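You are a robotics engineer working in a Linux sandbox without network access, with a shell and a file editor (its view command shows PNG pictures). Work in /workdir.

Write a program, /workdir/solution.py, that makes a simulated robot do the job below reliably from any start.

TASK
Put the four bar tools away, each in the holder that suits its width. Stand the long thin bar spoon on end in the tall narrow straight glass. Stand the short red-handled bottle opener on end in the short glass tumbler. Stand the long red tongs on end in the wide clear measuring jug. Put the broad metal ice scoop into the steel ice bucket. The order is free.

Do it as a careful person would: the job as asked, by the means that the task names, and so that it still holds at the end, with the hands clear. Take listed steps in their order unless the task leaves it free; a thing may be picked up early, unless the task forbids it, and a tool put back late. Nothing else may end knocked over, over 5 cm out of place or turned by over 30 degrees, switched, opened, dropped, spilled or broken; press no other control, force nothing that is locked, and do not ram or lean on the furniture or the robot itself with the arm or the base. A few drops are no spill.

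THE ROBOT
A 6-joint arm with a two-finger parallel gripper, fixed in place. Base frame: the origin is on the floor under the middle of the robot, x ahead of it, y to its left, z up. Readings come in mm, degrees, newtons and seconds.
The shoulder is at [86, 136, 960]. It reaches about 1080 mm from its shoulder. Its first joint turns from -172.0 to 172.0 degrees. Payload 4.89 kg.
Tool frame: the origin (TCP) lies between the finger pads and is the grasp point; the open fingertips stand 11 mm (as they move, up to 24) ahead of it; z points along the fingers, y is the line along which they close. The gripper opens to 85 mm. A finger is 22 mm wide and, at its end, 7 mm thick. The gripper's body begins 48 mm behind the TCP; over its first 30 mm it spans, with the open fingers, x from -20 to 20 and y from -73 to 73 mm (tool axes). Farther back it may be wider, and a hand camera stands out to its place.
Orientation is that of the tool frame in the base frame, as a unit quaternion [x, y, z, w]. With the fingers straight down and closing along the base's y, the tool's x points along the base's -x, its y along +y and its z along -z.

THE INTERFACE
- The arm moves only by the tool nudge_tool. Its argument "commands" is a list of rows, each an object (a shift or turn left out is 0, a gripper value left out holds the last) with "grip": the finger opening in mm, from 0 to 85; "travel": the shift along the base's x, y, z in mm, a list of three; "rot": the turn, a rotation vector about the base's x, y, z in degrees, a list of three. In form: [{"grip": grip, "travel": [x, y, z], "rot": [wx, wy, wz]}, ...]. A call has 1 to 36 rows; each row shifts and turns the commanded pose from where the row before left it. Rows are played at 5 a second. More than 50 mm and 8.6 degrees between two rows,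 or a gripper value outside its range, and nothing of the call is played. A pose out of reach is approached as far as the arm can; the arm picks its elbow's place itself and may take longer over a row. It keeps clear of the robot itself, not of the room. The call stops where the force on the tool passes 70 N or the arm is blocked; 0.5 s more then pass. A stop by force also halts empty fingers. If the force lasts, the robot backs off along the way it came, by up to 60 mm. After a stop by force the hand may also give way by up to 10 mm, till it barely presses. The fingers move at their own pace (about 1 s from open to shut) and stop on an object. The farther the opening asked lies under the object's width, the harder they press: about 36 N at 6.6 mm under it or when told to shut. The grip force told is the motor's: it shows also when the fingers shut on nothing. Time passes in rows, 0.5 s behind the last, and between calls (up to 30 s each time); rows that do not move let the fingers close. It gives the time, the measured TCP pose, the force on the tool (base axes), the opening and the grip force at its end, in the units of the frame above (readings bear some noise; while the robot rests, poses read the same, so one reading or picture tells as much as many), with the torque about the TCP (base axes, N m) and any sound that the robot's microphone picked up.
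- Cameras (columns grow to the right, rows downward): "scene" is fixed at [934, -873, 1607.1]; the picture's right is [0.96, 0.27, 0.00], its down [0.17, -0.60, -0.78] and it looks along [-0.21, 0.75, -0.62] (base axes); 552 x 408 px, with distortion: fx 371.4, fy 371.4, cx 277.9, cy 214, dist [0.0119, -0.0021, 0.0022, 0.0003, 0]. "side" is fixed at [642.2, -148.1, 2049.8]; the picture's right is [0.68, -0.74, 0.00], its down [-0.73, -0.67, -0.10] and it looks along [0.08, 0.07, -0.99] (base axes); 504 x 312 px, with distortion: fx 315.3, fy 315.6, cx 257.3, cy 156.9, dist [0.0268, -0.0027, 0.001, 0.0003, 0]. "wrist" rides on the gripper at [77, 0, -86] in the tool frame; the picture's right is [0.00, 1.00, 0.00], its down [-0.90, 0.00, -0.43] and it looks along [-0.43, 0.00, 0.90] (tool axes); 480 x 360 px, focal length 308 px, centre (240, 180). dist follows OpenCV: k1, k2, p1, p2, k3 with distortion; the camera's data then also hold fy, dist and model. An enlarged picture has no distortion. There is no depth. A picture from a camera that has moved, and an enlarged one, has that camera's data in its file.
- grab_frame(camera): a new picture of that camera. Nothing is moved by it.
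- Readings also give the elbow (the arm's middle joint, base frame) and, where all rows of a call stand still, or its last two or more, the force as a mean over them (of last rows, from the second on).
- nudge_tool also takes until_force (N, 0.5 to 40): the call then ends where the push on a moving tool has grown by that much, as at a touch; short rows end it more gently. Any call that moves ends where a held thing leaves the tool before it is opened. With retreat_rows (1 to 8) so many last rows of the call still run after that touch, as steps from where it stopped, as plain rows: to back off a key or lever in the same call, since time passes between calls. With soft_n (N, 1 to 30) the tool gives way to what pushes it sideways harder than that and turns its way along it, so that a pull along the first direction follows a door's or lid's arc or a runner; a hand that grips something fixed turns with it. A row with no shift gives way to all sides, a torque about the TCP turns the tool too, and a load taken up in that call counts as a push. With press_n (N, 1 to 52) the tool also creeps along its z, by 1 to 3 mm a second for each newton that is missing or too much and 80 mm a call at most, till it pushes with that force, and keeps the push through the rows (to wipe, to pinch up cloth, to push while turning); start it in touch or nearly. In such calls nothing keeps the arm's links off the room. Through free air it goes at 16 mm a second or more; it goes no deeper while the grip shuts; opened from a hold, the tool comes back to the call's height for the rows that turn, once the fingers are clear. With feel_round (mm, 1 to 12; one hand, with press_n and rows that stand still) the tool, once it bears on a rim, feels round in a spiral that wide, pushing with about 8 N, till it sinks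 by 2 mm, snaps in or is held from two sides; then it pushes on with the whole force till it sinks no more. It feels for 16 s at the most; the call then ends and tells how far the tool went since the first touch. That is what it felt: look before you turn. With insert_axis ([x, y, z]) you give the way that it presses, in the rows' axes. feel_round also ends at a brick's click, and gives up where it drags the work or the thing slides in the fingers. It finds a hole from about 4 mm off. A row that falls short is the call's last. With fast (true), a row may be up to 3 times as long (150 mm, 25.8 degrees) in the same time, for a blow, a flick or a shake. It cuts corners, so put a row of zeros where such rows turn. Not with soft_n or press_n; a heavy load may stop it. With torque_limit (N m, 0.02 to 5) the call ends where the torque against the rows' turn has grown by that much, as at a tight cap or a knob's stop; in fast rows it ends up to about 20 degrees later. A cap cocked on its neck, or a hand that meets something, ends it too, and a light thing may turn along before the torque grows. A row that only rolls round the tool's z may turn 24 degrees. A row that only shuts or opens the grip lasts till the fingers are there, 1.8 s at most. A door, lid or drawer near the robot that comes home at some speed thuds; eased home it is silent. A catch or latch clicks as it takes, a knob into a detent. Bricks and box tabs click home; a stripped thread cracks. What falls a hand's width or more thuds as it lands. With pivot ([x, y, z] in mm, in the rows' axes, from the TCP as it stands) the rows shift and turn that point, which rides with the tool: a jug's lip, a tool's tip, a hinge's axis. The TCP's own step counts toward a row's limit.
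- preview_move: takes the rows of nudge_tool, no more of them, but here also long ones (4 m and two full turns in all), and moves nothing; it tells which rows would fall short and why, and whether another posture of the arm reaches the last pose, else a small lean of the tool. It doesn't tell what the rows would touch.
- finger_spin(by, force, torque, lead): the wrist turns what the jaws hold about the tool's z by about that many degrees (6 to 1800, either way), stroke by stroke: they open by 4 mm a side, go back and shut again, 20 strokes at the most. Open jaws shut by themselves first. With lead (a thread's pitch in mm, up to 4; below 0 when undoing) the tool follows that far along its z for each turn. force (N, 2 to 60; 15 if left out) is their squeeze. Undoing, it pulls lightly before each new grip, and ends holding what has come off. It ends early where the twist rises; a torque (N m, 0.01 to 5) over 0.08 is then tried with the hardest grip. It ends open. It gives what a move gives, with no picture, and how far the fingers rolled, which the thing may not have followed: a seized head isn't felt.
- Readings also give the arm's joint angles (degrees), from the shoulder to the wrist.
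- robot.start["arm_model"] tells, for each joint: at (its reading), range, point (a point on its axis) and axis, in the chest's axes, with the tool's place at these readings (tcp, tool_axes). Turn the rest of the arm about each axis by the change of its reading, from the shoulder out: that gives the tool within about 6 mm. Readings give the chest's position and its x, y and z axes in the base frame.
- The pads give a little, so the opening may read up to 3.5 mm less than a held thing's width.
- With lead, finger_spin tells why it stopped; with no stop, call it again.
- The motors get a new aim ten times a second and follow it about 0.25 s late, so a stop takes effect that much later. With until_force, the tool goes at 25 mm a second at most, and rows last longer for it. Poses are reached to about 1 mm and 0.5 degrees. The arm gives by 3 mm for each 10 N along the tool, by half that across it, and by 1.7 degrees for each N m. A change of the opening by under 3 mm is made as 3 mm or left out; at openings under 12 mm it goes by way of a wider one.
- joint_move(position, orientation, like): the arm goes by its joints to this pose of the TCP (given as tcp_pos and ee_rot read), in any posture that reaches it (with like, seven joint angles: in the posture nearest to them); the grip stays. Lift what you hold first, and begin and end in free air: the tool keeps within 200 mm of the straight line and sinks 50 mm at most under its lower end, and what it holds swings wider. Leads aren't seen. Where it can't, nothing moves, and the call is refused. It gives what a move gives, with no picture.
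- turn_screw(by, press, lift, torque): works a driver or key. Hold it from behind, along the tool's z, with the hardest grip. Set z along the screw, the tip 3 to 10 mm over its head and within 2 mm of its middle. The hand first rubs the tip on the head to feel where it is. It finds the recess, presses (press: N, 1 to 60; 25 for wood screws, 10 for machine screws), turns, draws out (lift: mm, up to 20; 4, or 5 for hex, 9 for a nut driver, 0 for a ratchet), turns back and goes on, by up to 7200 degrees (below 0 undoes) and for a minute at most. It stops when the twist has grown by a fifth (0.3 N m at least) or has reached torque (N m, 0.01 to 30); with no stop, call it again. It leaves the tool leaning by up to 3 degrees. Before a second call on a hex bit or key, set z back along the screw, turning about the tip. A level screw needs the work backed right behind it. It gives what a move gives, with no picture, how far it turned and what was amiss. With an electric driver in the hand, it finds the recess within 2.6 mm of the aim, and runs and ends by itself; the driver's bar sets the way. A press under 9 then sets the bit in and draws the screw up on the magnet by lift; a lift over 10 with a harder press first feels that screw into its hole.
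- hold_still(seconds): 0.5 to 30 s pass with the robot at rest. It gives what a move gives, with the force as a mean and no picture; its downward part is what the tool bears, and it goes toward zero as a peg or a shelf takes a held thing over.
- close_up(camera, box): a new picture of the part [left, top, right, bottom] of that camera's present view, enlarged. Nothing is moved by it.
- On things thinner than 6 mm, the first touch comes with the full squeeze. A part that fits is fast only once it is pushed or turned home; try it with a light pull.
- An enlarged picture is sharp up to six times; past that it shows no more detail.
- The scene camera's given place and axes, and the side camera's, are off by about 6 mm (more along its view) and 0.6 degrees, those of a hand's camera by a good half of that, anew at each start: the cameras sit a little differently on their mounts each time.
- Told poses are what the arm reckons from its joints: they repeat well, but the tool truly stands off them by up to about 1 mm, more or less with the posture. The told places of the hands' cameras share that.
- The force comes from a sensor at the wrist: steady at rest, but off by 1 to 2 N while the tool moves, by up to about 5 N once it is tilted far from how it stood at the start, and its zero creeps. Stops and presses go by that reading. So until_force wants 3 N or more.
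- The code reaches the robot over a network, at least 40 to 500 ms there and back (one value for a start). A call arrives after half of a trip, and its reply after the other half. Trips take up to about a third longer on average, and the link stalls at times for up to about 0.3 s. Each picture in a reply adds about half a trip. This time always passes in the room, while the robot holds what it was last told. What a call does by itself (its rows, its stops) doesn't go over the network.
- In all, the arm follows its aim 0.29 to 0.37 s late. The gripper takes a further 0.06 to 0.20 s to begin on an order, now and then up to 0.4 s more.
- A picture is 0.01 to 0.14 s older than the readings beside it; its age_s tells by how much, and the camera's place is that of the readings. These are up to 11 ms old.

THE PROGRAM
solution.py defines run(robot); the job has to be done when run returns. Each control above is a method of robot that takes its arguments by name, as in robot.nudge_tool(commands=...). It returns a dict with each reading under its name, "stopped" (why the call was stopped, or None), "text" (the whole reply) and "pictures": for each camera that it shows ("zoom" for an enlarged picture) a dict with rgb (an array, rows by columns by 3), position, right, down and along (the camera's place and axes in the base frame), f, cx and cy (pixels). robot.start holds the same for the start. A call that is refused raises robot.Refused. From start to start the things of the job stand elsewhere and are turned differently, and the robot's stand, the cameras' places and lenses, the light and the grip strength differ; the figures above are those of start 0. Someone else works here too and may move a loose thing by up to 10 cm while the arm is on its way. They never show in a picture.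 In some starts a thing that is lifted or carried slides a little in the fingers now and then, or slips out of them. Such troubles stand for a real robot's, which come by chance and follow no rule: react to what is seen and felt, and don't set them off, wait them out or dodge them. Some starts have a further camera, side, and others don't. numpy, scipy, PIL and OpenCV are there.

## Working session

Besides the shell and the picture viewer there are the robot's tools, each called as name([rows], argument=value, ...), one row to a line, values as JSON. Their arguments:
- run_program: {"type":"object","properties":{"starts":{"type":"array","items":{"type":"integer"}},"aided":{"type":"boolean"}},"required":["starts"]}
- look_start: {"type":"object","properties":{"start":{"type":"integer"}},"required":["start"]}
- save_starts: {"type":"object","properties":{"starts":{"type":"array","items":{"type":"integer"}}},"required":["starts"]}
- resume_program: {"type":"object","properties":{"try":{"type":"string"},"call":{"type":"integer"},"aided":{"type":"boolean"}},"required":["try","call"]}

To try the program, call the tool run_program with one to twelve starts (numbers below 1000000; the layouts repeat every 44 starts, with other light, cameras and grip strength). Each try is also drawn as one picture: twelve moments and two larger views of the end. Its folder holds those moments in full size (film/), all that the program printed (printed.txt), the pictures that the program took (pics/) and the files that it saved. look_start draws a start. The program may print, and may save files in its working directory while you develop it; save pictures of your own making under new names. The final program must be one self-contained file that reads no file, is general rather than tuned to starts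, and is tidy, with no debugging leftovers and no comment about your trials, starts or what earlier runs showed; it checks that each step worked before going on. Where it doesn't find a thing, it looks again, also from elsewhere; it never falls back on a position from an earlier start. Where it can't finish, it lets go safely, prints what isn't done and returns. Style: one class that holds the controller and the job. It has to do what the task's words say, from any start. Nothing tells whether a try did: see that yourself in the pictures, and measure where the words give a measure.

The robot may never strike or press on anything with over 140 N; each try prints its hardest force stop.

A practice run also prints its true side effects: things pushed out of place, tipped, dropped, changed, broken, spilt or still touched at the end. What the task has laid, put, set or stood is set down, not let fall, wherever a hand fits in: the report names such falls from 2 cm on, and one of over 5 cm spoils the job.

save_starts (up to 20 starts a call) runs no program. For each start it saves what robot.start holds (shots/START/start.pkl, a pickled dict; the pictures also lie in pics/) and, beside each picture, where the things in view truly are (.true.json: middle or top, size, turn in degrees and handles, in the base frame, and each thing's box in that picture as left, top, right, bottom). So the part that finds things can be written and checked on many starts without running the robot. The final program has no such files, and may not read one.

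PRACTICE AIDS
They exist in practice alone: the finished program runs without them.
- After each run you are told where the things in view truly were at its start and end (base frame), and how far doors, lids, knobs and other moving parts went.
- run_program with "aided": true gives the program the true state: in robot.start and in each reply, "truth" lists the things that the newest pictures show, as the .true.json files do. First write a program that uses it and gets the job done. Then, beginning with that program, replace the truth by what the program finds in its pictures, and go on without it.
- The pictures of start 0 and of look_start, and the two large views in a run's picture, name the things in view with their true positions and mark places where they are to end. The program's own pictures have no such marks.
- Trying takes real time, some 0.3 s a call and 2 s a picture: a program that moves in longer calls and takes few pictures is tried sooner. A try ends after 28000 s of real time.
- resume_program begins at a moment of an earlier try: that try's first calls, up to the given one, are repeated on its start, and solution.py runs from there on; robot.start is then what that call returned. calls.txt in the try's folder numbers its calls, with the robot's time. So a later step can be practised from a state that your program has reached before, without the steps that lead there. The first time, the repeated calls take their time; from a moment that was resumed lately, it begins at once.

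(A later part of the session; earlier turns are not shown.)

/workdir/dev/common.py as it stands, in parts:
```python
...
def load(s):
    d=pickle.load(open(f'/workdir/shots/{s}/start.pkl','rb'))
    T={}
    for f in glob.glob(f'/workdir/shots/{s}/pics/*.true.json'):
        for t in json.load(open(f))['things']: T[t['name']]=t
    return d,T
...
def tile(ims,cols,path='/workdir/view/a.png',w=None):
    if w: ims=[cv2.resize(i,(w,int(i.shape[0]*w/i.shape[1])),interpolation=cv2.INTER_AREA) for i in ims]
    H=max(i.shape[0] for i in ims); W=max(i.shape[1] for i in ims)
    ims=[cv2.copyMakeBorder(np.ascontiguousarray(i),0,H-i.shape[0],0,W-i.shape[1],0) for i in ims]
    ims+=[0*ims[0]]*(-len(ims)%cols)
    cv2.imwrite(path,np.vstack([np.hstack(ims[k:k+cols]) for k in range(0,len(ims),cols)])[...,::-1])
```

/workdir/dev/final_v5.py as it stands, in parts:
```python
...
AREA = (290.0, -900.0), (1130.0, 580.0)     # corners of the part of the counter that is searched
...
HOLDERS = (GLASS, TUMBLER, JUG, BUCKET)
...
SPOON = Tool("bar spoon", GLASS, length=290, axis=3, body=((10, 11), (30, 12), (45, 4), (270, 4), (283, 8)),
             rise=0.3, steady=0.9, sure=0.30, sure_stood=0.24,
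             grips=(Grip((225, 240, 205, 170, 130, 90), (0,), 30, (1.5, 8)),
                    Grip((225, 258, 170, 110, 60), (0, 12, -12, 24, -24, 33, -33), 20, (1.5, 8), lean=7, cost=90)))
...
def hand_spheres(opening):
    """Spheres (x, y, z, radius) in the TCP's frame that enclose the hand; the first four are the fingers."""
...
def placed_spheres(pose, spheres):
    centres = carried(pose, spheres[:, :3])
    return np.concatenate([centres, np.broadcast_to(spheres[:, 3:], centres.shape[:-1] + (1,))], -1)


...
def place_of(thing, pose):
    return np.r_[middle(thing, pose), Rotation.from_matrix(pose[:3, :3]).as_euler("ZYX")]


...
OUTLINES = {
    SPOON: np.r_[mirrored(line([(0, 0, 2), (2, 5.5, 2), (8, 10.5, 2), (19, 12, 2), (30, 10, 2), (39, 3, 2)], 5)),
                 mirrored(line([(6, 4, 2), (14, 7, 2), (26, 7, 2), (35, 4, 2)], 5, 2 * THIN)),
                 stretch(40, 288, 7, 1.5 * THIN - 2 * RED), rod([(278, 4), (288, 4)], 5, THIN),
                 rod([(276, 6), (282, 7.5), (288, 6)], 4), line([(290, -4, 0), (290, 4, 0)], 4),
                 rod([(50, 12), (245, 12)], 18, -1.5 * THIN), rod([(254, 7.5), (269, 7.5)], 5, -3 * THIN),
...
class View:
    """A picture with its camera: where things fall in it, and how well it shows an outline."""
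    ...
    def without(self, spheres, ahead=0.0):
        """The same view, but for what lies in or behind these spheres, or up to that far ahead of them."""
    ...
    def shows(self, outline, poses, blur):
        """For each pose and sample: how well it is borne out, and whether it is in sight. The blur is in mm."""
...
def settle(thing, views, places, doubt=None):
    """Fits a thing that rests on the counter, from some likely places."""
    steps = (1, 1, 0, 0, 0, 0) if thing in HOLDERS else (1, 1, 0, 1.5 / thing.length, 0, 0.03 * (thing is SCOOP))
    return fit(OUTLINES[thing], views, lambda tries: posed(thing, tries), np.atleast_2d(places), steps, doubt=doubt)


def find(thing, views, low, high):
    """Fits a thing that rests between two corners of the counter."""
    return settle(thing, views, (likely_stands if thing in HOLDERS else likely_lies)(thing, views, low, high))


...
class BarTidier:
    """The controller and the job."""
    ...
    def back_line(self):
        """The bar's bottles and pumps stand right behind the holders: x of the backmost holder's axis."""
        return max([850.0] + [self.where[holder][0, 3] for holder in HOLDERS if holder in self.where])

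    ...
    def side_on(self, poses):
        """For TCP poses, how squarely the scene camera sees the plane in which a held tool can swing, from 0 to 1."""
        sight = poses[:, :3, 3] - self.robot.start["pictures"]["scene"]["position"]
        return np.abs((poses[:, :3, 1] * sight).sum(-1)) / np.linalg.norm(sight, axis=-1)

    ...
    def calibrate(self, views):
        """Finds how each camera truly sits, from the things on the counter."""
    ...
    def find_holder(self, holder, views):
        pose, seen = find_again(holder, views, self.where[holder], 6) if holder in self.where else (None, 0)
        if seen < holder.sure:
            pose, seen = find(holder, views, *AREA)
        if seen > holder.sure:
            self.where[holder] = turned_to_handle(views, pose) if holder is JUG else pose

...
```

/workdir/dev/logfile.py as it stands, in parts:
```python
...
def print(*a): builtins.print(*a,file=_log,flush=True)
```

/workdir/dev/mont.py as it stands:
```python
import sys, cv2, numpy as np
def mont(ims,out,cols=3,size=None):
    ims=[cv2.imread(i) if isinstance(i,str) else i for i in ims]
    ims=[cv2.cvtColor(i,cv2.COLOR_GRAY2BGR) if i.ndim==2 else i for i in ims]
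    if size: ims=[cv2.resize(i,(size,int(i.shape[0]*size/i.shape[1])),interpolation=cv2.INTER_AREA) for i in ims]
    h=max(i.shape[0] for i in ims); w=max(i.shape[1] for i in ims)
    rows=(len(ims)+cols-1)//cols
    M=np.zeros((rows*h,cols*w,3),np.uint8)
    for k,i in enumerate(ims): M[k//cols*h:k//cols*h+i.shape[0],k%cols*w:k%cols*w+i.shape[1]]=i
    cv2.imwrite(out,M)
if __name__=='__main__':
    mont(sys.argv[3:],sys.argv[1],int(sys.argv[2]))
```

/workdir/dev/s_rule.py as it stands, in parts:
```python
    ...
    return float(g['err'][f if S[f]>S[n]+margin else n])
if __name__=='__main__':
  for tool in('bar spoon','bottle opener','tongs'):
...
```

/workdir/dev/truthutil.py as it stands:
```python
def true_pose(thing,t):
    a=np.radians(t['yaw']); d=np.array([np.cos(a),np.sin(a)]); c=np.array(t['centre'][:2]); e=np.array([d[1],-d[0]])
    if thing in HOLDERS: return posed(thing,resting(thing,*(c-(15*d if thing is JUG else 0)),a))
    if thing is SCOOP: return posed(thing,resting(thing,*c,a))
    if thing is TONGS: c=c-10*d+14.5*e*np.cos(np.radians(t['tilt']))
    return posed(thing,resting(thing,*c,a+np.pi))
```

run_program(starts=[225,227,235,238,240,245,252,253,257,260,262,263])

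```text
start 225: the program ran to its end; ended at 352 s after 191 calls; force stops 0; side effects: none; picture: runs/036_start225/film.png
truly, at the start (base frame, mm): bar spoon middle [508.0, -473.0, 854.0], turned -143.0 degrees; tall glass middle [728.0, -493.0, 925.0], turned 59.0 degrees; bottle opener middle [484.0, -252.0, 862.0], turned 132.0 degrees; tumbler middle [897.0, -441.0, 896.0], turned -19.0 degrees; tongs middle [721.0, -252.0, 865.0], turned -179.0 degrees; measuring jug middle [742.0, -115.0, 922.0], turned 8.0 degrees; ice scoop middle [527.0, 32.0, 871.0], turned 111.0 degrees; ice bucket middle [944.0, 104.0, 945.0], turned -142.0 degrees
truly, at the end (base frame, mm): bar spoon middle [739.0, -517.0, 999.0], turned 116.0 degrees; tall glass middle [728.0, -493.0, 925.0], turned 59.0 degrees; bottle opener middle [885.0, -437.0, 920.0], turned -20.0 degrees; tumbler middle [897.0, -441.0, 896.0], turned -19.0 degrees; tongs middle [759.0, -145.0, 986.0], turned 154.0 degrees; measuring jug middle [742.0, -115.0, 922.0], turned 8.0 degrees; ice scoop middle [910.0, 99.0, 952.0], turned -177.0 degrees; ice bucket middle [944.0, 104.0, 945.0], turned -142.0 degrees
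truly, parts that move: ice bucket handle turns from 93 (shut) to -93 (open) degrees: 93 at the start, 93 to 93 on the way, 93 at the end; bar power switch turns from 0 (shut) to 90 (open) degrees: 90 at the start, 90 to 90 on the way, 90 at the end; lime cordial pump slides from 0 (shut) to 18 (open) mm: -0 at the start, -0 to -0 on the way, -0 at the end; sugar syrup pump slides from 0 (shut) to 18 (open) mm: -0 at the start, -0 to -0 on the way, -0 at the end; gantry whisky push bar slides from 0 (shut) to 12 (open) mm: -0 at the start, -0 to -0 on the way, -0 at the end; gantry curacao push bar slides from 0 (shut) to 12 (open) mm: -0 at the start, -0 to -0 on the way, -0 at the end; gantry gin push bar slides from 0 (shut) to 12 (open) mm: -0 at the start, -0 to -0 on the way, -0 at the end

start 227: the program ran to its end; ended at 3011 s after 1452 calls; force stops 0; side effects: none; picture: runs/036_start227/film.png
truly, at the start (base frame, mm): bar spoon middle [532.0, -462.0, 854.0], turned 0.0 degrees; tall glass middle [966.0, -377.0, 925.0], turned -114.0 degrees; bottle opener middle [531.0, -317.0, 862.0], turned -66.0 degrees; tumbler middle [716.0, -364.0, 896.0], turned -92.0 degrees; tongs middle [523.0, -134.0, 863.0], turned -20.0 degrees; measuring jug middle [902.0, -181.0, 922.0], turned -55.0 degrees; ice scoop middle [563.0, 230.0, 871.0], turned -36.0 degrees; ice bucket middle [931.0, 240.0, 945.0], turned 121.0 degrees
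truly, at the end (base frame, mm): bar spoon middle [903.0, 25.0, 852.0], turned 3.0 degrees; tall glass middle [966.0, -377.0, 925.0], turned -114.0 degrees; bottle opener middle [724.0, -367.0, 923.0], turned 168.0 degrees; tumbler middle [716.0, -364.0, 896.0], turned -92.0 degrees; tongs middle [889.0, -175.0, 988.0], turned -67.0 degrees; measuring jug middle [902.0, -181.0, 922.0], turned -55.0 degrees; ice scoop middle [901.0, 229.0, 950.0], turned -170.0 degrees; ice bucket middle [930.0, 240.0, 945.0], turned 121.0 degrees
truly, parts that move: ice bucket handle turns from 93 (shut) to -93 (open) degrees: 93 at the start, 93 to 93 on the way, 93 at the end; bar power switch turns from 0 (shut) to 90 (open) degrees: 90 at the start, 90 to 90 on the way, 90 at the end; lime cordial pump slides from 0 (shut) to 18 (open) mm: -0 at the start, -0 to -0 on the way, -0 at the end; sugar syrup pump slides from 0 (shut) to 18 (open) mm: -0 at the start, -0 to -0 on the way, -0 at the end; gantry gin push bar slides from 0 (shut) to 12 (open) mm: -0 at the start, -0 to -0 on the way, -0 at the end; gantry whisky push bar slides from 0 (shut) to 12 (open) mm: -0 at the start, -0 to -0 on the way, -0 at the end; gantry curacao push bar slides from 0 (shut) to 12 (open) mm: -0 at the start, -0 to -0 on the way, -0 at the end
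Setback: the fingers met something over the bottle opener.
Setback: the bar spoon cannot be lined up with the tall glass.
Setback: the bar spoon cannot be lined up with the tall glass.
Setback: the bar spoon cannot be lined up with the tall glass.
Setback: the bar spoon cannot be lined up with the tall glass.
Setback: the bar spoon cannot be lined up with the tall glass.
Setback: the bar spoon cannot be lined up with the tall glass.
Setback: the bar spoon cannot be lined up with the tall glass.
Setback: the bar spoon cannot be lined up with the tall glass.
Setback: the bar spoon cannot be lined up with the tall glass.
Setback: the bar spoon cannot be lined up with the tall glass.
Setback: the bar spoon slipped out of the fingers.
Setback: the bar spoon cannot be lined up with the tall glass.
Setback: the bar spoon cannot be lined up with the tall glass.
Setback: the bar spoon cannot be lined up with the tall glass.
Setback: the bar spoon cannot be lined up with the tall glass.
Not done: the bar spoon is not seen in the tall glass.

start 235: the program ran to its end; ended at 380 s after 191 calls; force stops 0; side effects: none; picture: runs/036_start235/film.png
truly, at the start (base frame, mm): bar spoon middle [489.0, -245.0, 854.0], turned 46.0 degrees; tall glass middle [889.0, -300.0, 925.0], turned -114.0 degrees; bottle opener middle [491.0, -11.0, 862.0], turned 104.0 degrees; tumbler middle [961.0, -28.0, 896.0], turned -2.0 degrees; tongs middle [549.0, 134.0, 865.0], turned 8.0 degrees; measuring jug middle [730.0, -43.0, 922.0], turned -145.0 degrees; ice scoop middle [663.0, 287.0, 871.0], turned -162.0 degrees; ice bucket middle [926.0, 354.0, 945.0], turned 135.0 degrees
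truly, at the end (base frame, mm): bar spoon middle [915.0, -299.0, 1000.0], turned -179.0 degrees; tall glass middle [889.0, -300.0, 925.0], turned -114.0 degrees; bottle opener middle [953.0, -37.0, 920.0], turned 48.0 degrees; tumbler middle [961.0, -28.0, 896.0], turned -2.0 degrees; tongs middle [785.0, -29.0, 987.0], turned -153.0 degrees; measuring jug middle [730.0, -43.0, 922.0], turned -145.0 degrees; ice scoop middle [891.0, 354.0, 951.0], turned 175.0 degrees; ice bucket middle [926.0, 354.0, 945.0], turned 135.0 degrees
truly, parts that move: ice bucket handle turns from 93 (shut) to -93 (open) degrees: 93 at the start, 93 to 93 on the way, 93 at the end; bar power switch turns from 0 (shut) to 90 (open) degrees: 90 at the start, 90 to 90 on the way, 90 at the end; sugar syrup pump slides from 0 (shut) to 18 (open) mm: -0 at the start, -0 to -0 on the way, -0 at the end; gantry curacao push bar slides from 0 (shut) to 12 (open) mm: -0 at the start, -0 to -0 on the way, -0 at the end; lime cordial pump slides from 0 (shut) to 18 (open) mm: -0 at the start, -0 to -0 on the way, -0 at the end; gantry whisky push bar slides from 0 (shut) to 12 (open) mm: -0 at the start, -0 to -0 on the way, -0 at the end; gantry gin push bar slides from 0 (shut) to 12 (open) mm: -0 at the start, -0 to -0 on the way, -0 at the end

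start 238: the program ran to its end; ended at 840 s after 451 calls; force stops 0; side effects: none; picture: runs/036_start238/film.png
truly, at the start (base frame, mm): bar spoon middle [564.0, -434.0, 854.0], turned 69.0 degrees; tall glass middle [835.0, -444.0, 925.0], turned 15.0 degrees; bottle opener middle [651.0, -208.0, 862.0], turned 105.0 degrees; tumbler middle [768.0, -265.0, 896.0], turned 173.0 degrees; tongs middle [574.0, 95.0, 865.0], turned 6.0 degrees; measuring jug middle [861.0, -31.0, 922.0], turned -123.0 degrees; ice scoop middle [567.0, 389.0, 871.0], turned 179.0 degrees; ice bucket middle [963.0, 374.0, 945.0], turned 3.0 degrees
truly, at the end (base frame, mm): bar spoon middle [857.0, -458.0, 999.0], turned 148.0 degrees; tall glass middle [835.0, -444.0, 925.0], turned 15.0 degrees; bottle opener middle [771.0, -274.0, 923.0], turned 128.0 degrees; tumbler middle [768.0, -265.0, 896.0], turned 173.0 degrees; tongs middle [910.0, -8.0, 986.0], turned -154.0 degrees; measuring jug middle [861.0, -31.0, 922.0], turned -123.0 degrees; ice scoop middle [976.0, 397.0, 949.0], turned 44.0 degrees; ice bucket middle [963.0, 375.0, 945.0], turned 3.0 degrees
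truly, parts that move: ice bucket handle turns from 93 (shut) to -93 (open) degrees: 93 at the start, 93 to 93 on the way, 93 at the end; sugar syrup pump slides from 0 (shut) to 18 (open) mm: -0 at the start, -0 to -0 on the way, -0 at the end; lime cordial pump slides from 0 (shut) to 18 (open) mm: -0 at the start, -0 to -0 on the way, -0 at the end; bar power switch turns from 0 (shut) to 90 (open) degrees: 90 at the start, 90 to 90 on the way, 90 at the end; gantry curacao push bar slides from 0 (shut) to 12 (open) mm: -0 at the start, -0 to -0 on the way, -0 at the end; gantry gin push bar slides from 0 (shut) to 12 (open) mm: -0 at the start, -0 to -0 on the way, -0 at the end; gantry whisky push bar slides from 0 (shut) to 12 (open) mm: -0 at the start, -0 to -0 on the way, -0 at the end
Setback: the ice scoop slipped out of the fingers.
Setback: the ice scoop slipped out of the fingers.
Setback: the ice scoop slipped out of the fingers.

start 240: the program ran to its end; ended at 490 s after 238 calls; force stops 0; side effects: none; picture: runs/036_start240/film.png
truly, at the start (base frame, mm): bar spoon middle [637.0, -190.0, 854.0], turned -173.0 degrees; tall glass middle [945.0, -70.0, 925.0], turned -140.0 degrees; bottle opener middle [738.0, -95.0, 862.0], turned -19.0 degrees; tumbler middle [660.0, -320.0, 896.0], turned 72.0 degrees; tongs middle [537.0, 111.0, 865.0], turned -12.0 degrees; measuring jug middle [882.0, 88.0, 922.0], turned 163.0 degrees; ice scoop middle [535.0, 263.0, 871.0], turned -27.0 degrees; ice bucket middle [881.0, 337.0, 945.0], turned -154.0 degrees
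truly, at the end (base frame, mm): bar spoon middle [919.0, -64.0, 999.0], turned -12.0 degrees; tall glass middle [945.0, -70.0, 925.0], turned -140.0 degrees; bottle opener middle [665.0, -313.0, 923.0], turned -136.0 degrees; tumbler middle [660.0, -320.0, 896.0], turned 72.0 degrees; tongs middle [874.0, 53.0, 989.0], turned 57.0 degrees; measuring jug middle [882.0, 88.0, 922.0], turned 163.0 degrees; ice scoop middle [842.0, 331.0, 953.0], turned -174.0 degrees; ice bucket middle [881.0, 337.0, 945.0], turned -154.0 degrees
truly, parts that move: ice bucket handle turns from 93 (shut) to -93 (open) degrees: 93 at the start, 93 to 93 on the way, 93 at the end; bar power switch turns from 0 (shut) to 90 (open) degrees: 90 at the start, 90 to 90 on the way, 90 at the end; gantry gin push bar slides from 0 (shut) to 12 (open) mm: -0 at the start, -0 to -0 on the way, -0 at the end; gantry whisky push bar slides from 0 (shut) to 12 (open) mm: -0 at the start, -0 to -0 on the way, -0 at the end; gantry curacao push bar slides from 0 (shut) to 12 (open) mm: -0 at the start, -0 to -0 on the way, -0 at the end; sugar syrup pump slides from 0 (shut) to 18 (open) mm: -0 at the start, -0 to -0 on the way, -0 at the end; lime cordial pump slides from 0 (shut) to 18 (open) mm: -0 at the start, -0 to -0 on the way, -0 at the end
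Setback: the bottle opener is not where it was seen.

start 245: the program ran to its end; ended at 434 s after 234 calls; force stops 0; side effects: none; picture: runs/036_start245/film.png
truly, at the start (base frame, mm): bar spoon middle [629.0, -317.0, 854.0], turned -125.0 degrees; tall glass middle [942.0, -123.0, 925.0], turned 40.0 degrees; bottle opener middle [477.0, 22.0, 862.0], turned 156.0 degrees; tumbler middle [709.0, -23.0, 896.0], turned 171.0 degrees; tongs middle [535.0, 172.0, 865.0], turned 0.0 degrees; measuring jug middle [960.0, 146.0, 922.0], turned -56.0 degrees; ice scoop middle [519.0, 431.0, 871.0], turned -5.0 degrees; ice bucket middle [981.0, 440.0, 945.0], turned -136.0 degrees
truly, at the end (base frame, mm): bar spoon middle [952.0, -99.0, 1000.0], turned -120.0 degrees; tall glass middle [942.0, -123.0, 925.0], turned 40.0 degrees; bottle opener middle [701.0, -19.0, 923.0], turned -38.0 degrees; tumbler middle [709.0, -23.0, 896.0], turned 171.0 degrees; tongs middle [910.0, 155.0, 989.0], turned -5.0 degrees; measuring jug middle [960.0, 146.0, 922.0], turned -55.0 degrees; ice scoop middle [953.0, 419.0, 951.0], turned -147.0 degrees; ice bucket middle [981.0, 440.0, 945.0], turned -136.0 degrees
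truly, parts that move: sugar syrup pump slides from 0 (shut) to 18 (open) mm: -0 at the start, -0 to -0 on the way, -0 at the end; ice bucket handle turns from 93 (shut) to -93 (open) degrees: 93 at the start, 93 to 93 on the way, 93 at the end; gantry gin push bar slides from 0 (shut) to 12 (open) mm: -0 at the start, -0 to -0 on the way, -0 at the end; gantry whisky push bar slides from 0 (shut) to 12 (open) mm: -0 at the start, -0 to -0 on the way, -0 at the end; gantry curacao push bar slides from 0 (shut) to 12 (open) mm: -0 at the start, -0 to -0 on the way, -0 at the end; lime cordial pump slides from 0 (shut) to 18 (open) mm: -0 at the start, -0 to -0 on the way, -0 at the end
Setback: the ice scoop is not where it was seen.

start 252: the program ran to its end; ended at 463 s after 256 calls; force stops 0; side effects: none; picture: runs/036_start252/film.png
truly, at the start (base frame, mm): bar spoon middle [583.0, -436.0, 854.0], turned -1.0 degrees; tall glass middle [912.0, -404.0, 925.0], turned -154.0 degrees; bottle opener middle [692.0, -224.0, 862.0], turned -147.0 degrees; tumbler middle [1020.0, -388.0, 896.0], turned 167.0 degrees; tongs middle [636.0, -66.0, 865.0], turned 6.0 degrees; measuring jug middle [886.0, -207.0, 922.0], turned 111.0 degrees; ice scoop middle [682.0, 223.0, 871.0], turned -3.0 degrees; ice bucket middle [983.0, 329.0, 945.0], turned 145.0 degrees
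truly, at the end (base frame, mm): bar spoon middle [938.0, -404.0, 999.0], turned -179.0 degrees; tall glass middle [912.0, -404.0, 925.0], turned -154.0 degrees; bottle opener middle [1028.0, -389.0, 923.0], turned 176.0 degrees; tumbler middle [1020.0, -388.0, 896.0], turned 167.0 degrees; tongs middle [861.0, -245.0, 987.0], turned 29.0 degrees; measuring jug middle [886.0, -206.0, 922.0], turned 111.0 degrees; ice scoop middle [954.0, 305.0, 952.0], turned -143.0 degrees; ice bucket middle [983.0, 329.0, 945.0], turned 145.0 degrees
truly, parts that move: sugar syrup pump slides from 0 (shut) to 18 (open) mm: -0 at the start, -0 to -0 on the way, -0 at the end; bar power switch turns from 0 (shut) to 90 (open) degrees: 90 at the start, 90 to 90 on the way, 90 at the end; lime cordial pump slides from 0 (shut) to 18 (open) mm: -0 at the start, -0 to -0 on the way, -0 at the end; gantry curacao push bar slides from 0 (shut) to 12 (open) mm: -0 at the start, -0 to -0 on the way, -0 at the end; ice bucket handle turns from 93 (shut) to -93 (open) degrees: 93 at the start, 93 to 93 on the way, 93 at the end; gantry whisky push bar slides from 0 (shut) to 12 (open) mm: -0 at the start, -0 to -0 on the way, -0 at the end; gantry gin push bar slides from 0 (shut) to 12 (open) mm: -0 at the start, -0 to -0 on the way, -0 at the end
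Setback: the bottle opener slipped out of the fingers.

start 253: the program ran to its end; ended at 538 s after 252 calls; force stops 0; side effects: none; picture: runs/036_start253/film.png
truly, at the start (base frame, mm): bar spoon middle [727.0, -375.0, 854.0], turned 156.0 degrees; tall glass middle [976.0, -318.0, 925.0], turned 86.0 degrees; bottle opener middle [591.0, -128.0, 862.0], turned -40.0 degrees; tumbler middle [744.0, -12.0, 896.0], turned 95.0 degrees; tongs middle [639.0, 85.0, 865.0], turned 0.0 degrees; measuring jug middle [956.0, 108.0, 922.0], turned 18.0 degrees; ice scoop middle [717.0, 289.0, 871.0], turned -83.0 degrees; ice bucket middle [941.0, 355.0, 945.0], turned 96.0 degrees
truly, at the end (base frame, mm): bar spoon middle [949.0, -320.0, 1000.0], turned 0.0 degrees; tall glass middle [976.0, -318.0, 925.0], turned 86.0 degrees; bottle opener middle [747.0, -4.0, 923.0], turned -113.0 degrees; tumbler middle [744.0, -12.0, 896.0], turned 95.0 degrees; tongs middle [931.0, 108.0, 997.0], turned -29.0 degrees; measuring jug middle [956.0, 108.0, 922.0], turned 18.0 degrees; ice scoop middle [907.0, 351.0, 951.0], turned -179.0 degrees; ice bucket middle [940.0, 355.0, 945.0], turned 96.0 degrees
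truly, parts that move: sugar syrup pump slides from 0 (shut) to 18 (open) mm: -0 at the start, -0 to -0 on the way, -0 at the end; ice bucket handle turns from 93 (shut) to -93 (open) degrees: 93 at the start, 93 to 93 on the way, 93 at the end; gantry whisky push bar slides from 0 (shut) to 12 (open) mm: -0 at the start, -0 to -0 on the way, -0 at the end; gantry curacao push bar slides from 0 (shut) to 12 (open) mm: -0 at the start, -0 to -0 on the way, -0 at the end; gantry gin push bar slides from 0 (shut) to 12 (open) mm: -0 at the start, -0 to -0 on the way, -0 at the end; lime cordial pump slides from 0 (shut) to 18 (open) mm: -0 at the start, -0 to -0 on the way, -0 at the end; bar power switch turns from 0 (shut) to 90 (open) degrees: 90 at the start, 90 to 90 on the way, 90 at the end
Setback: the ice scoop slipped out of the fingers.

start 257: the program ran to its end; ended at 507 s after 279 calls; force stops 0; side effects: none; picture: runs/036_start257/film.png
truly, at the start (base frame, mm): bar spoon middle [615.0, -403.0, 854.0], turned 124.0 degrees; tall glass middle [914.0, -211.0, 925.0], turned -72.0 degrees; bottle opener middle [547.0, -188.0, 862.0], turned -45.0 degrees; tumbler middle [992.0, -1.0, 896.0], turned 168.0 degrees; tongs middle [499.0, 79.0, 865.0], turned -66.0 degrees; measuring jug middle [768.0, 14.0, 922.0], turned -31.0 degrees; ice scoop middle [579.0, 385.0, 871.0], turned 98.0 degrees; ice bucket middle [842.0, 394.0, 945.0], turned 49.0 degrees
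truly, at the end (base frame, mm): bar spoon middle [937.0, -198.0, 999.0], turned -148.0 degrees; tall glass middle [914.0, -211.0, 925.0], turned -72.0 degrees; bottle opener middle [982.0, -9.0, 921.0], turned 38.0 degrees; tumbler middle [992.0, -1.0, 896.0], turned 168.0 degrees; tongs middle [795.0, 36.0, 986.0], turned -146.0 degrees; measuring jug middle [767.0, 14.0, 922.0], turned -31.0 degrees; ice scoop middle [867.0, 438.0, 963.0], turned 63.0 degrees; ice bucket middle [842.0, 394.0, 945.0], turned 49.0 degrees
truly, parts that move: ice bucket handle turns from 93 (shut) to -93 (open) degrees: 93 at the start, 93 to 93 on the way, 93 at the end; bar power switch turns from 0 (shut) to 90 (open) degrees: 90 at the start, 90 to 90 on the way, 90 at the end; sugar syrup pump slides from 0 (shut) to 18 (open) mm: -0 at the start, -0 to -0 on the way, -0 at the end; gantry curacao push bar slides from 0 (shut) to 12 (open) mm: -0 at the start, -0 to -0 on the way, -0 at the end; gantry whisky push bar slides from 0 (shut) to 12 (open) mm: -0 at the start, -0 to -0 on the way, -0 at the end; lime cordial pump slides from 0 (shut) to 18 (open) mm: -0 at the start, -0 to -0 on the way, -0 at the end; gantry gin push bar slides from 0 (shut) to 12 (open) mm: -0 at the start, -0 to -0 on the way, -0 at the end
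Setback: the ice scoop slipped out of the fingers.
Setback: the ice scoop is not where it was seen.

start 260: the program ran to its end; ended at 479 s after 250 calls; force stops 0; side effects: none; picture: runs/036_start260/film.png
truly, at the start (base frame, mm): bar spoon middle [631.0, -305.0, 854.0], turned 27.0 degrees; tall glass middle [940.0, -364.0, 925.0], turned -102.0 degrees; bottle opener middle [560.0, -124.0, 862.0], turned -140.0 degrees; tumbler middle [759.0, -114.0, 896.0], turned -121.0 degrees; tongs middle [481.0, 63.0, 865.0], turned -136.0 degrees; measuring jug middle [845.0, 87.0, 922.0], turned -6.0 degrees; ice scoop middle [450.0, 372.0, 871.0], turned -146.0 degrees; ice bucket middle [926.0, 411.0, 945.0], turned 8.0 degrees
truly, at the end (base frame, mm): bar spoon middle [914.0, -359.0, 1000.0], turned -9.0 degrees; tall glass middle [940.0, -364.0, 925.0], turned -102.0 degrees; bottle opener middle [766.0, -119.0, 923.0], turned 132.0 degrees; tumbler middle [759.0, -114.0, 896.0], turned -121.0 degrees; tongs middle [873.0, 90.0, 987.0], turned -152.0 degrees; measuring jug middle [845.0, 87.0, 922.0], turned -6.0 degrees; ice scoop middle [891.0, 403.0, 951.0], turned -173.0 degrees; ice bucket middle [926.0, 411.0, 945.0], turned 8.0 degrees
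truly, parts that move: ice bucket handle turns from 93 (shut) to -93 (open) degrees: 93 at the start, 93 to 93 on the way, 93 at the end; sugar syrup pump slides from 0 (shut) to 18 (open) mm: -0 at the start, -0 to -0 on the way, -0 at the end; bar power switch turns from 0 (shut) to 90 (open) degrees: 90 at the start, 90 to 90 on the way, 90 at the end; gantry curacao push bar slides from 0 (shut) to 12 (open) mm: -0 at the start, -0 to -0 on the way, -0 at the end; lime cordial pump slides from 0 (shut) to 18 (open) mm: -0 at the start, -0 to -0 on the way, -0 at the end; gantry gin push bar slides from 0 (shut) to 12 (open) mm: -0 at the start, -0 to -0 on the way, -0 at the end; gantry whisky push bar slides from 0 (shut) to 12 (open) mm: -0 at the start, -0 to -0 on the way, -0 at the end
Setback: the fingers met something over the bottle opener.

start 262: the program ran to its end; ended at 531 s after 250 calls; force stops 0; side effects: none; picture: runs/036_start262/film.png
truly, at the start (base frame, mm): bar spoon middle [520.0, -296.0, 854.0], turned 94.0 degrees; tall glass middle [717.0, -209.0, 925.0], turned -14.0 degrees; bottle opener middle [513.0, -60.0, 862.0], turned 152.0 degrees; tumbler middle [782.0, -81.0, 896.0], turned 170.0 degrees; tongs middle [657.0, 106.0, 865.0], turned 12.0 degrees; measuring jug middle [969.0, 9.0, 922.0], turned 72.0 degrees; ice scoop middle [629.0, 335.0, 871.0], turned 48.0 degrees; ice bucket middle [998.0, 259.0, 945.0], turned 60.0 degrees
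truly, at the end (base frame, mm): bar spoon middle [729.0, -232.0, 1000.0], turned 121.0 degrees; tall glass middle [717.0, -209.0, 925.0], turned -14.0 degrees; bottle opener middle [789.0, -85.0, 923.0], turned 144.0 degrees; tumbler middle [782.0, -81.0, 896.0], turned 170.0 degrees; tongs middle [924.0, -23.0, 989.0], turned -6.0 degrees; measuring jug middle [969.0, 8.0, 922.0], turned 71.0 degrees; ice scoop middle [960.0, 255.0, 952.0], turned 179.0 degrees; ice bucket middle [998.0, 259.0, 945.0], turned 60.0 degrees
truly, parts that move: gantry curacao push bar slides from 0 (shut) to 12 (open) mm: -0 at the start, -0 to -0 on the way, -0 at the end; ice bucket handle turns from 93 (shut) to -93 (open) degrees: 93 at the start, 93 to 93 on the way, 93 at the end; sugar syrup pump slides from 0 (shut) to 18 (open) mm: -0 at the start, -0 to -0 on the way, -0 at the end; gantry whisky push bar slides from 0 (shut) to 12 (open) mm: -0 at the start, -0 to -0 on the way, -0 at the end; gantry gin push bar slides from 0 (shut) to 12 (open) mm: -0 at the start, -0 to -0 on the way, -0 at the end; bar power switch turns from 0 (shut) to 90 (open) degrees: 90 at the start, 90 to 90 on the way, 90 at the end
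Setback: the tongs is not where it was seen.

start 263: the program ran to its end; ended at 589 s after 301 calls; force stops 0; side effects: none; picture: runs/036_start263/film.png
truly, at the start (base frame, mm): bar spoon middle [465.0, -388.0, 854.0], turned -21.0 degrees; tall glass middle [947.0, -399.0, 925.0], turned 177.0 degrees; bottle opener middle [663.0, -65.0, 862.0], turned -170.0 degrees; tumbler middle [756.0, -392.0, 896.0], turned -127.0 degrees; tongs middle [562.0, -155.0, 865.0], turned -174.0 degrees; measuring jug middle [867.0, -139.0, 922.0], turned 134.0 degrees; ice scoop middle [467.0, 268.0, 871.0], turned 158.0 degrees; ice bucket middle [900.0, 222.0, 945.0], turned 90.0 degrees
truly, at the end (base frame, mm): bar spoon middle [923.0, -386.0, 1000.0], turned -33.0 degrees; tall glass middle [947.0, -399.0, 925.0], turned 177.0 degrees; bottle opener middle [745.0, -386.0, 921.0], turned -33.0 degrees; tumbler middle [756.0, -392.0, 896.0], turned -127.0 degrees; tongs middle [880.0, -169.0, 988.0], turned -26.0 degrees; measuring jug middle [867.0, -139.0, 922.0], turned 134.0 degrees; ice scoop middle [868.0, 193.0, 954.0], turned -142.0 degrees; ice bucket middle [900.0, 221.0, 945.0], turned 90.0 degrees
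truly, parts that move: ice bucket handle turns from 93 (shut) to -93 (open) degrees: 93 at the start, 93 to 93 on the way, 93 at the end; gantry whisky push bar slides from 0 (shut) to 12 (open) mm: -0 at the start, -0 to -0 on the way, -0 at the end; gantry gin push bar slides from 0 (shut) to 12 (open) mm: -0 at the start, -0 to -0 on the way, -0 at the end; gantry curacao push bar slides from 0 (shut) to 12 (open) mm: -0 at the start, -0 to -0 on the way, -0 at the end; sugar syrup pump slides from 0 (shut) to 18 (open) mm: -0 at the start, -0 to -0 on the way, -0 at the end; lime cordial pump slides from 0 (shut) to 18 (open) mm: -0 at the start, -0 to -0 on the way, -0 at the end; bar power switch turns from 0 (shut) to 90 (open) degrees: 90 at the start, 90 to 90 on the way, 90 at the end
Setback: the ice scoop slipped out of the fingers.
Setback: the ice scoop slipped out of the fingers.
```

View /workdir/runs/036_start227/film.png

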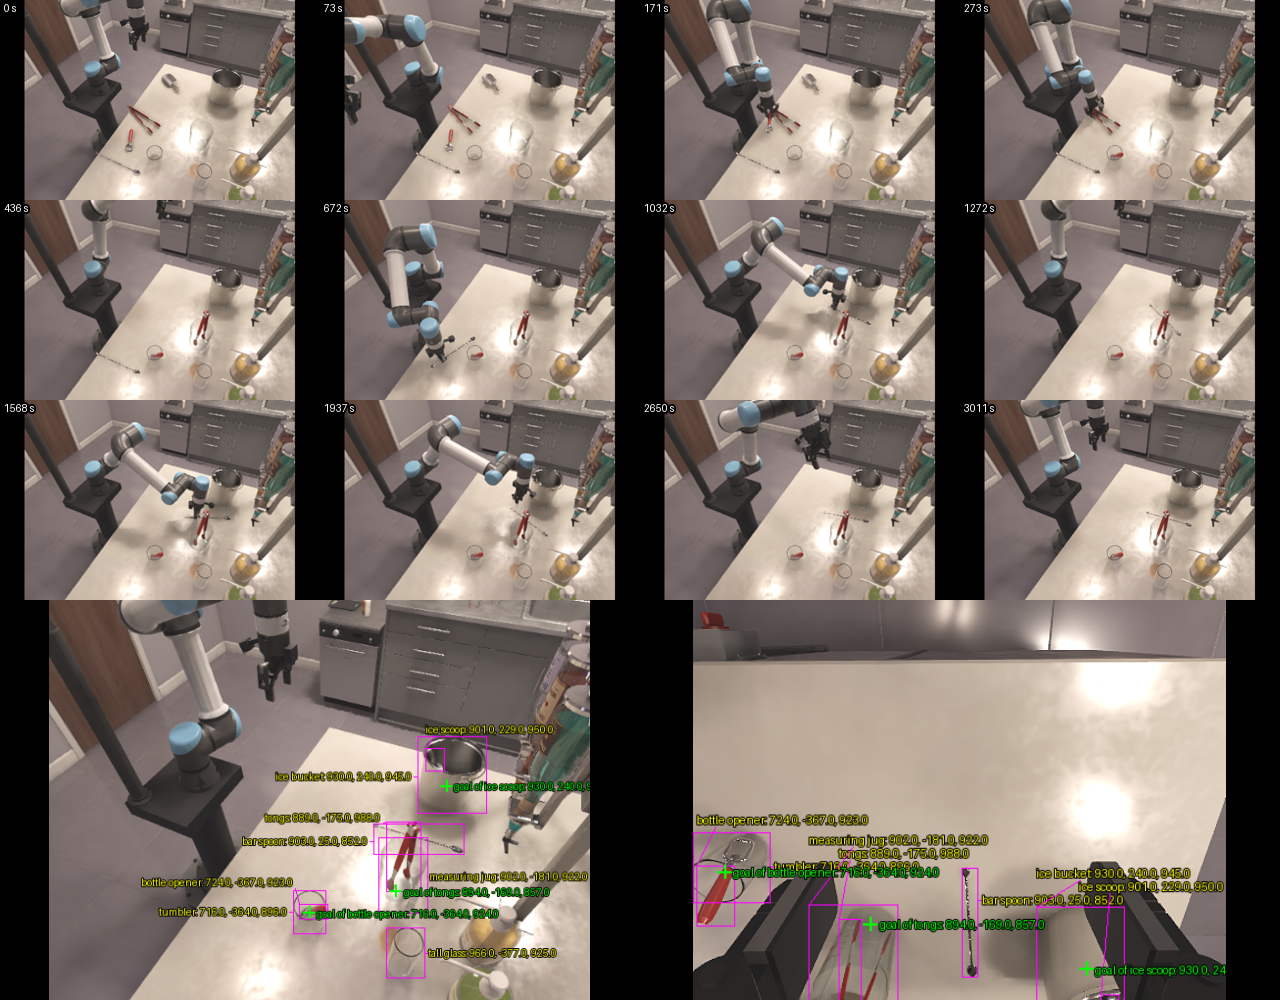

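```bash
cd /workdir/runs; awk '{printf "%s:%s:%s ", $1,$2,substr($4,1,2)}' 036_start227/calls.txt | tr ' ' '\n' | sed -n 140,290p | tr '\n' ' ' | fold -w 200; echo; ls 036_start227/pics | grep png | sed -n 80,150p| tr '\n' ' '; ls 036_start227/pics | grep 000
```

```text
140:274.4:cl 141:277.6:nu 142:279.4:nu 143:286.7:nu 144:286.9:cl 145:287.1:cl 146:287.4:gr 147:290.1:nu 148:290.2:cl 149:290.4:cl 150:290.9:gr 151:292.3:nu 152:299.3:nu 153:303.1:nu 154:303.2:cl 155:3
03.5:cl 156:303.9:gr 157:306.3:nu 158:309.4:nu 159:309.5:gr 160:309.7:cl 161:312.0:nu 162:316.6:nu 163:316.7:gr 164:316.9:cl 165:317.1:cl 166:320.0:nu 167:320.1:gr 168:322.9:nu 169:323.1:gr 170:325.9:
nu 171:326.1:gr 172:328.1:nu 173:328.2:gr 174:330.9:nu 175:331.0:gr 176:333.6:nu 177:333.8:gr 178:336.4:nu 179:336.6:gr 180:339.2:nu 181:339.4:gr 182:341.8:nu 183:341.9:gr 184:344.6:nu 185:344.7:gr 18
6:347.4:nu 187:347.5:gr 188:350.1:nu 189:350.3:gr 190:352.9:nu 191:353.1:gr 192:355.5:nu 193:355.7:gr 194:366.7:nu 195:366.8:gr 196:371.6:nu 197:376.4:nu 198:376.5:gr 199:376.7:cl 200:376.9:cl 201:379
.8:nu 202:379.9:gr 203:382.8:nu 204:382.9:gr 205:385.7:nu 206:385.9:gr 207:387.9:nu 208:388.1:gr 209:390.7:nu 210:390.9:gr 211:393.5:nu 212:393.7:gr 213:396.3:nu 214:396.4:gr 215:399.1:nu 216:399.2:gr
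 217:401.7:nu 218:401.8:gr 219:404.5:nu 220:404.6:gr 221:407.2:nu 222:407.4:gr 223:410.0:nu 224:410.2:gr 225:412.8:nu 226:412.9:gr 227:415.4:nu 228:415.5:gr 229:425.7:nu 230:425.9:gr 231:430.6:nu 232:
435.6:nu 233:435.7:gr 234:435.9:cl 235:436.1:cl 236:439.0:nu 237:439.1:gr 238:442.0:nu 239:442.1:gr 240:445.0:nu 241:445.1:gr 242:447.2:nu 243:447.4:gr 244:450.0:nu 245:450.2:gr 246:452.8:nu 247:453.0
:gr 248:455.6:nu 249:455.8:gr 250:458.4:nu 251:458.5:gr 252:461.0:nu 253:461.1:gr 254:463.8:nu 255:463.9:gr 256:466.5:nu 257:466.7:gr 258:469.3:nu 259:469.5:gr 260:472.1:nu 261:472.2:gr 262:474.7:nu 2
63:474.8:gr 264:484.6:nu 265:484.7:gr 266:490.5:nu 267:496.1:nu 268:496.2:gr 269:496.5:cl 270:501.9:nu 271:505.2:nu 272:505.4:gr 273:505.6:cl 274:508.4:nu 275:510.2:nu 276:513.3:nu 277:519.1:nu 278:52
0.1:nu 279:521.9:nu 280:525.0:nu 281:526.6:nu 282:528.2:nu 283:528.3:gr 284:528.5:cl 285:534.1:nu 286:537.6:nu 287:537.8:gr 288:538.0:cl 289:540.8:nu 290:542.6:nu 
1092_wrist.png 1093_zoom.png 1104_wrist.png 1105_zoom.png 1106_zoom.png 1108_wrist.png 110_zoom.png 1110_wrist.png 1112_wrist.png 1114_wrist.png 1116_wrist.png 1118_wrist.png 111_zoom.png 1120_wrist.png 1122_wrist.png 1124_wrist.png 1126_wrist.png 1128_wrist.png 112_wrist.png 1130_wrist.png 1132_wrist.png 1134_wrist.png 1136_wrist.png 1139_wrist.png 1140_zoom.png 1143_wrist.png 1144_zoom.png 1154_wrist.png 1155_zoom.png 1158_wrist.png 1159_zoom.png 1166_wrist.png 1167_zoom.png 1168_zoom.png 1170_wrist.png 1172_wrist.png 1174_wrist.png 1176_wrist.png 1178_wrist.png 117_zoom.png 1180_wrist.png 1182_wrist.png 1184_wrist.png 1186_wrist.png 1188_wrist.png 118_zoom.png 1190_wrist.png 1192_wrist.png 1194_wrist.png 1196_wrist.png 1198_wrist.png 119_wrist.png 1201_wrist.png 1202_zoom.png 1205_wrist.png 1206_zoom.png 1216_wrist.png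 1217_zoom.png 1220_wrist.png 1221_zoom.png 1232_wrist.png 1233_zoom.png 1236_wrist.png 1237_zoom.png 123_wrist.png 1247_wrist.png 1248_zoom.png 1249_zoom.png 124_zoom.png 1251_wrist.png 1253_wrist.png 000_scene.json
000_scene.png
000_side.json
000_side.png
000_wrist.json
000_wrist.png
```

save_starts(starts=[227])

```text
shots/227: start.pkl, pics/000_scene.true.json, pics/000_wrist.true.json, pics/000_side.true.json
```

```bash
cd /workdir/dev; cat lab.py; cat truthutil.py; cat ../runs/036_start227/pics/003_wrist.json; echo; ls ../runs/036_start227/pics | grep png | sort -n | sed -n 1,150p | tr '\n' ' '; ls -d ../runs/*start{7,51,95,139,183} 2>/dev/null
```

```text
from common import *
import os,time
exec(open('/workdir/dev/p0_head.py').read()+open('/workdir/dev/p1_see.py').read()+open('/workdir/dev/p2_plan.py').read()+open('/workdir/dev/truthutil.py').read())
RUNS=[d for d in sorted(os.listdir('/workdir/runs')) if os.path.exists(f'/workdir/runs/{d}/data.pkl')]
NAME={t.name:t for t in TOOLS+HOLDERS}
def draw(view,outline,pose,im,s=1,col=(0,255,0)):
    L=np.linalg.inv(view.pose)@pose; c=carried(L,outline[:,:3]); t=outline[:,3:6]@L[:3,:3].T; n=np.cross(t,c)
    p=c+n*(outline[:,6]/np.sqrt(np.maximum((n*n).sum(1)-outline[:,6]**2,1)))[:,None]
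    u,v=view.pixels(*p.T)
    for a,b,o in zip(u,v,outline):
        cv2.circle(im,(int(((a+.5)*s-.5)*8),int(((b+.5)*s-.5)*8)),8,col if o[7] else ((255,255,0) if o[8]>0 else (0,128,255)),-1,cv2.LINE_AA,3)
    return u,v
def crop(view,outline,pose,size=300,extra=None):
    im=view.rgb.astype(np.uint8); u,v=draw(view,outline,pose,im.copy())
    c=np.array([(u.min()+u.max())/2,(v.min()+v.max())/2]); h=max(np.ptp(u),np.ptp(v))*.6+4; s=size/2/h
    S=int(np.ceil(s)); big=cv2.resize(im,None,fx=S,fy=S,interpolation=cv2.INTER_CUBIC)
    M=np.array([[s/S,0,size/2-(c[0]+.5)*s],[0,s/S,size/2-(c[1]+.5)*s]]); out=cv2.warpAffine(big,M,(size,size))
    for o,P,col in [(outline,pose,(0,255,0))]+(extra or []):
        u,v=draw(view,o,P,im.copy())
        for a,b,r in zip(u,v,o): cv2.circle(out,(int((size/2+(a-c[0])*s)*8),int((size/2+(b-c[1])*s)*8)),8,col if r[7] else ((255,255,0) if r[8:].max()>0 else (0,128,255)),-1,cv2.LINE_AA,3)
    return out
def corr(p): return rigid(Rotation.from_rotvec(np.radians(p[...,3:])).as_matrix(),p[...,:3])
class _R: pass
_r=_R(); _r.start=load(0)[0]; BOT=BarTidier(_r)
def mkview(s,c=np.eye(4),base=None):
    v=View(dec(s),c); v.camera=s['camera']; hand=placed_spheres(s['pose'],hand_spheres(s['opening']))
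    return v.without(hand[:12] if s['camera']=='wrist' else np.r_[hand,BOT.arm_spheres(BOT.joints(s['pose'])[0])])
_self={**pickle.load(open('/workdir/dev/self0.pkl','rb')),**pickle.load(open('/workdir/dev/self1.pkl','rb'))}
def evs(d):
    E=events(d)
    for e in E:
        if 'corrections' not in e: e['corrections']={c:_self[d,c] for c in('wrist','scene','side') if (d,c) in _self}; e['before']=e['where']; e['old']=True
    return E
def views(e,cams=('wrist','scene')): return [mkview(s,e['corrections'][s['camera']]) for s in e['shots'] if s['camera'] in cams]
RUNS=[d for d in RUNS if os.path.getsize(f'/workdir/runs/{d}/data.pkl')>0]
def offs(t,a,P):
    L=np.linalg.inv(P)@a; g=carried(L,np.array([[t.grips[0].places[0],0,0]]))[0]-[t.grips[0].places[0],0,0]; return f'{g[0]:.0f},{g[1]:.0f}'
def true_pose(thing,t):
    a=np.radians(t['yaw']); d=np.array([np.cos(a),np.sin(a)]); c=np.array(t['centre'][:2]); e=np.array([d[1],-d[0]])
    if thing in HOLDERS: return posed(thing,resting(thing,*(c-(15*d if thing is JUG else 0)),a))
    if thing is SCOOP: return posed(thing,resting(thing,*c,a))
    if thing is TONGS: c=c-10*d+14.5*e*np.cos(np.radians(t['tilt']))
    return posed(thing,resting(thing,*c,a+np.pi))
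{"position": [393.8, 248.8, 1441.7], "right": [-0.5954, 0.8034, 0.0004], "down": [0.7872, 0.5833, 0.1999], "along": [0.1603, 0.1193, -0.9798], "f": 307.9, "cx": 240.0, "cy": 180.0, "age_s": 0.027}
000_scene.png 000_side.png 000_wrist.png 003_wrist.png 004_zoom.png 005_zoom.png 008_wrist.png 010_wrist.png 013_wrist.png 015_wrist.png 017_wrist.png 020_wrist.png 022_wrist.png 025_wrist.png 027_wrist.png 030_wrist.png 032_wrist.png 035_wrist.png 037_wrist.png 040_wrist.png 044_wrist.png 045_zoom.png 053_wrist.png 054_zoom.png 056_zoom.png 058_wrist.png 061_wrist.png 063_wrist.png 066_wrist.png 068_wrist.png 071_wrist.png 073_wrist.png 075_wrist.png 078_wrist.png 080_wrist.png 083_wrist.png 085_wrist.png 087_wrist.png 090_wrist.png 094_wrist.png 095_zoom.png 100_wrist.png 101_zoom.png 106_zoom.png 107_zoom.png 108_wrist.png 110_zoom.png 111_zoom.png 112_wrist.png 117_zoom.png 118_zoom.png 119_wrist.png 123_wrist.png 124_zoom.png 128_wrist.png 129_zoom.png 133_wrist.png 134_zoom.png 139_zoom.png 140_zoom.png 141_wrist.png 143_zoom.png 144_zoom.png 145_wrist.png 154_wrist.png 155_zoom.png 157_wrist.png 161_wrist.png 162_zoom.png 167_wrist.png 168_zoom.png 172_zoom.png 173_zoom.png 174_wrist.png 177_zoom.png 178_zoom.png 179_wrist.png 184_zoom.png 185_zoom.png 186_wrist.png 189_wrist.png 190_zoom.png 193_wrist.png 194_zoom.png 195_zoom.png 198_wrist.png 200_wrist.png 202_wrist.png 204_wrist.png 206_wrist.png 208_wrist.png 210_wrist.png 213_wrist.png 215_wrist.png 217_wrist.png 219_wrist.png 221_wrist.png 223_wrist.png 225_wrist.png 228_wrist.png 231_wrist.png 232_zoom.png 233_zoom.png 235_wrist.png 237_wrist.png 239_wrist.png 242_wrist.png 244_wrist.png 246_wrist.png 248_wrist.png 250_wrist.png 252_wrist.png 254_wrist.png 256_wrist.png 259_wrist.png 261_wrist.png 263_wrist.png 265_wrist.png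 269_wrist.png 270_zoom.png 271_zoom.png 273_wrist.png 275_wrist.png 277_wrist.png 279_wrist.png 281_wrist.png 283_wrist.png 285_wrist.png 287_wrist.png 290_wrist.png 292_wrist.png 294_wrist.png 296_wrist.png 298_wrist.png 300_wrist.png 303_wrist.png 306_wrist.png 307_zoom.png 310_wrist.png 311_zoom.png 322_wrist.png 323_zoom.png 327_wrist.png 328_zoom.png 338_wrist.png 339_zoom.png 343_wrist.png 344_zoom.png 355_wrist.png 356_zoom.png ../runs/007_start7
../runs/009_start7
../runs/012_start7
../runs/023_start183
../runs/027_start7
../runs/028_start7
../runs/029_start7
../runs/030_start7
```

```bash
cd /workdir/dev; cat > t_227.py <<'EOF'
import sys,time,os,json
from common import *
exec(open('final_v5.py').read()+open('truthutil.py').read())
class R: pass
d,T=load(227); r=R(); r.start=d; b=BarTidier(r)
P='/workdir/runs/036_start227/pics/'
names=sorted([f[:-4] for f in os.listdir(P) if f.endswith('png')],key=lambda f:int(f.split('_')[0]))
mount=np.linalg.inv(b.pose)@View(d['pictures']['wrist']).told
def pic(n): return dict(json.load(open(P+n+'.json')),rgb=cv2.imread(P+n+'.png')[...,::-1].copy())
def wview(n,c=np.eye(4)):
    v=View(pic(n),c); hand=v.told@np.linalg.inv(mount)
    return v.without(placed_spheres(hand,hand_spheres(85))[:12])
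def sweep(first,c=np.eye(4)):
    k=names.index(first); return [wview(n,c) for n in [n for n in names[k:] if 'wrist' in n][:15]]
if __name__=='__main__':
    V=sweep('003_wrist')
    b.calibrate({'wrist':V,'scene':[View(pic('004_zoom'))],'side':[View(pic('005_zoom'))]})
    pickle.dump(b.corrections,open('/tmp/c227.pkl','wb'))
    true=true_pose(SPOON,T['bar spoon'])
    for h in HOLDERS: b.find_holder(h,V); print(h.name,b.where[h][:2,3].round(),true_pose(h,T[h.name])[:2,3].round())
    for first in ('003_wrist','053_wrist','193_wrist','231_wrist','269_wrist'):
        V=sweep(first,b.corrections['wrist'])
        p,s=find(SPOON,V,AREA[0],(b.back_line()+20,AREA[1][1])); p2,s2=settle(SPOON,V,place_of(SPOON,true))
        print(first,'found',place_of(SPOON,p).round(2),round(s,3),'at truth',place_of(SPOON,p2).round(2),round(s2,3))
    ims=[]
    V=sweep('003_wrist',b.corrections['wrist'])
    for v in V:
        if v.shows(OUTLINES[SPOON],true[None],4.)[1].mean()>.4: ims.append(v.rgb)
    tile(ims[:6],3)
EOF
python3 t_227.py; rm -rf __pycache__
```

```text
Traceback (most recent call last):
  File "/workdir/dev/t_227.py", line 20, in <module>
    for h in HOLDERS: b.find_holder(h,V); print(h.name,b.where[h][:2,3].round(),true_pose(h,T[h.name])[:2,3].round())
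                                                       ~~~~~~~^^^
KeyError: Holder(name='tall glass', radius=31, height=150, floor=12, wall=2, taper=1, girth=32, lean=6, overhang=55, sure=0.22)
```

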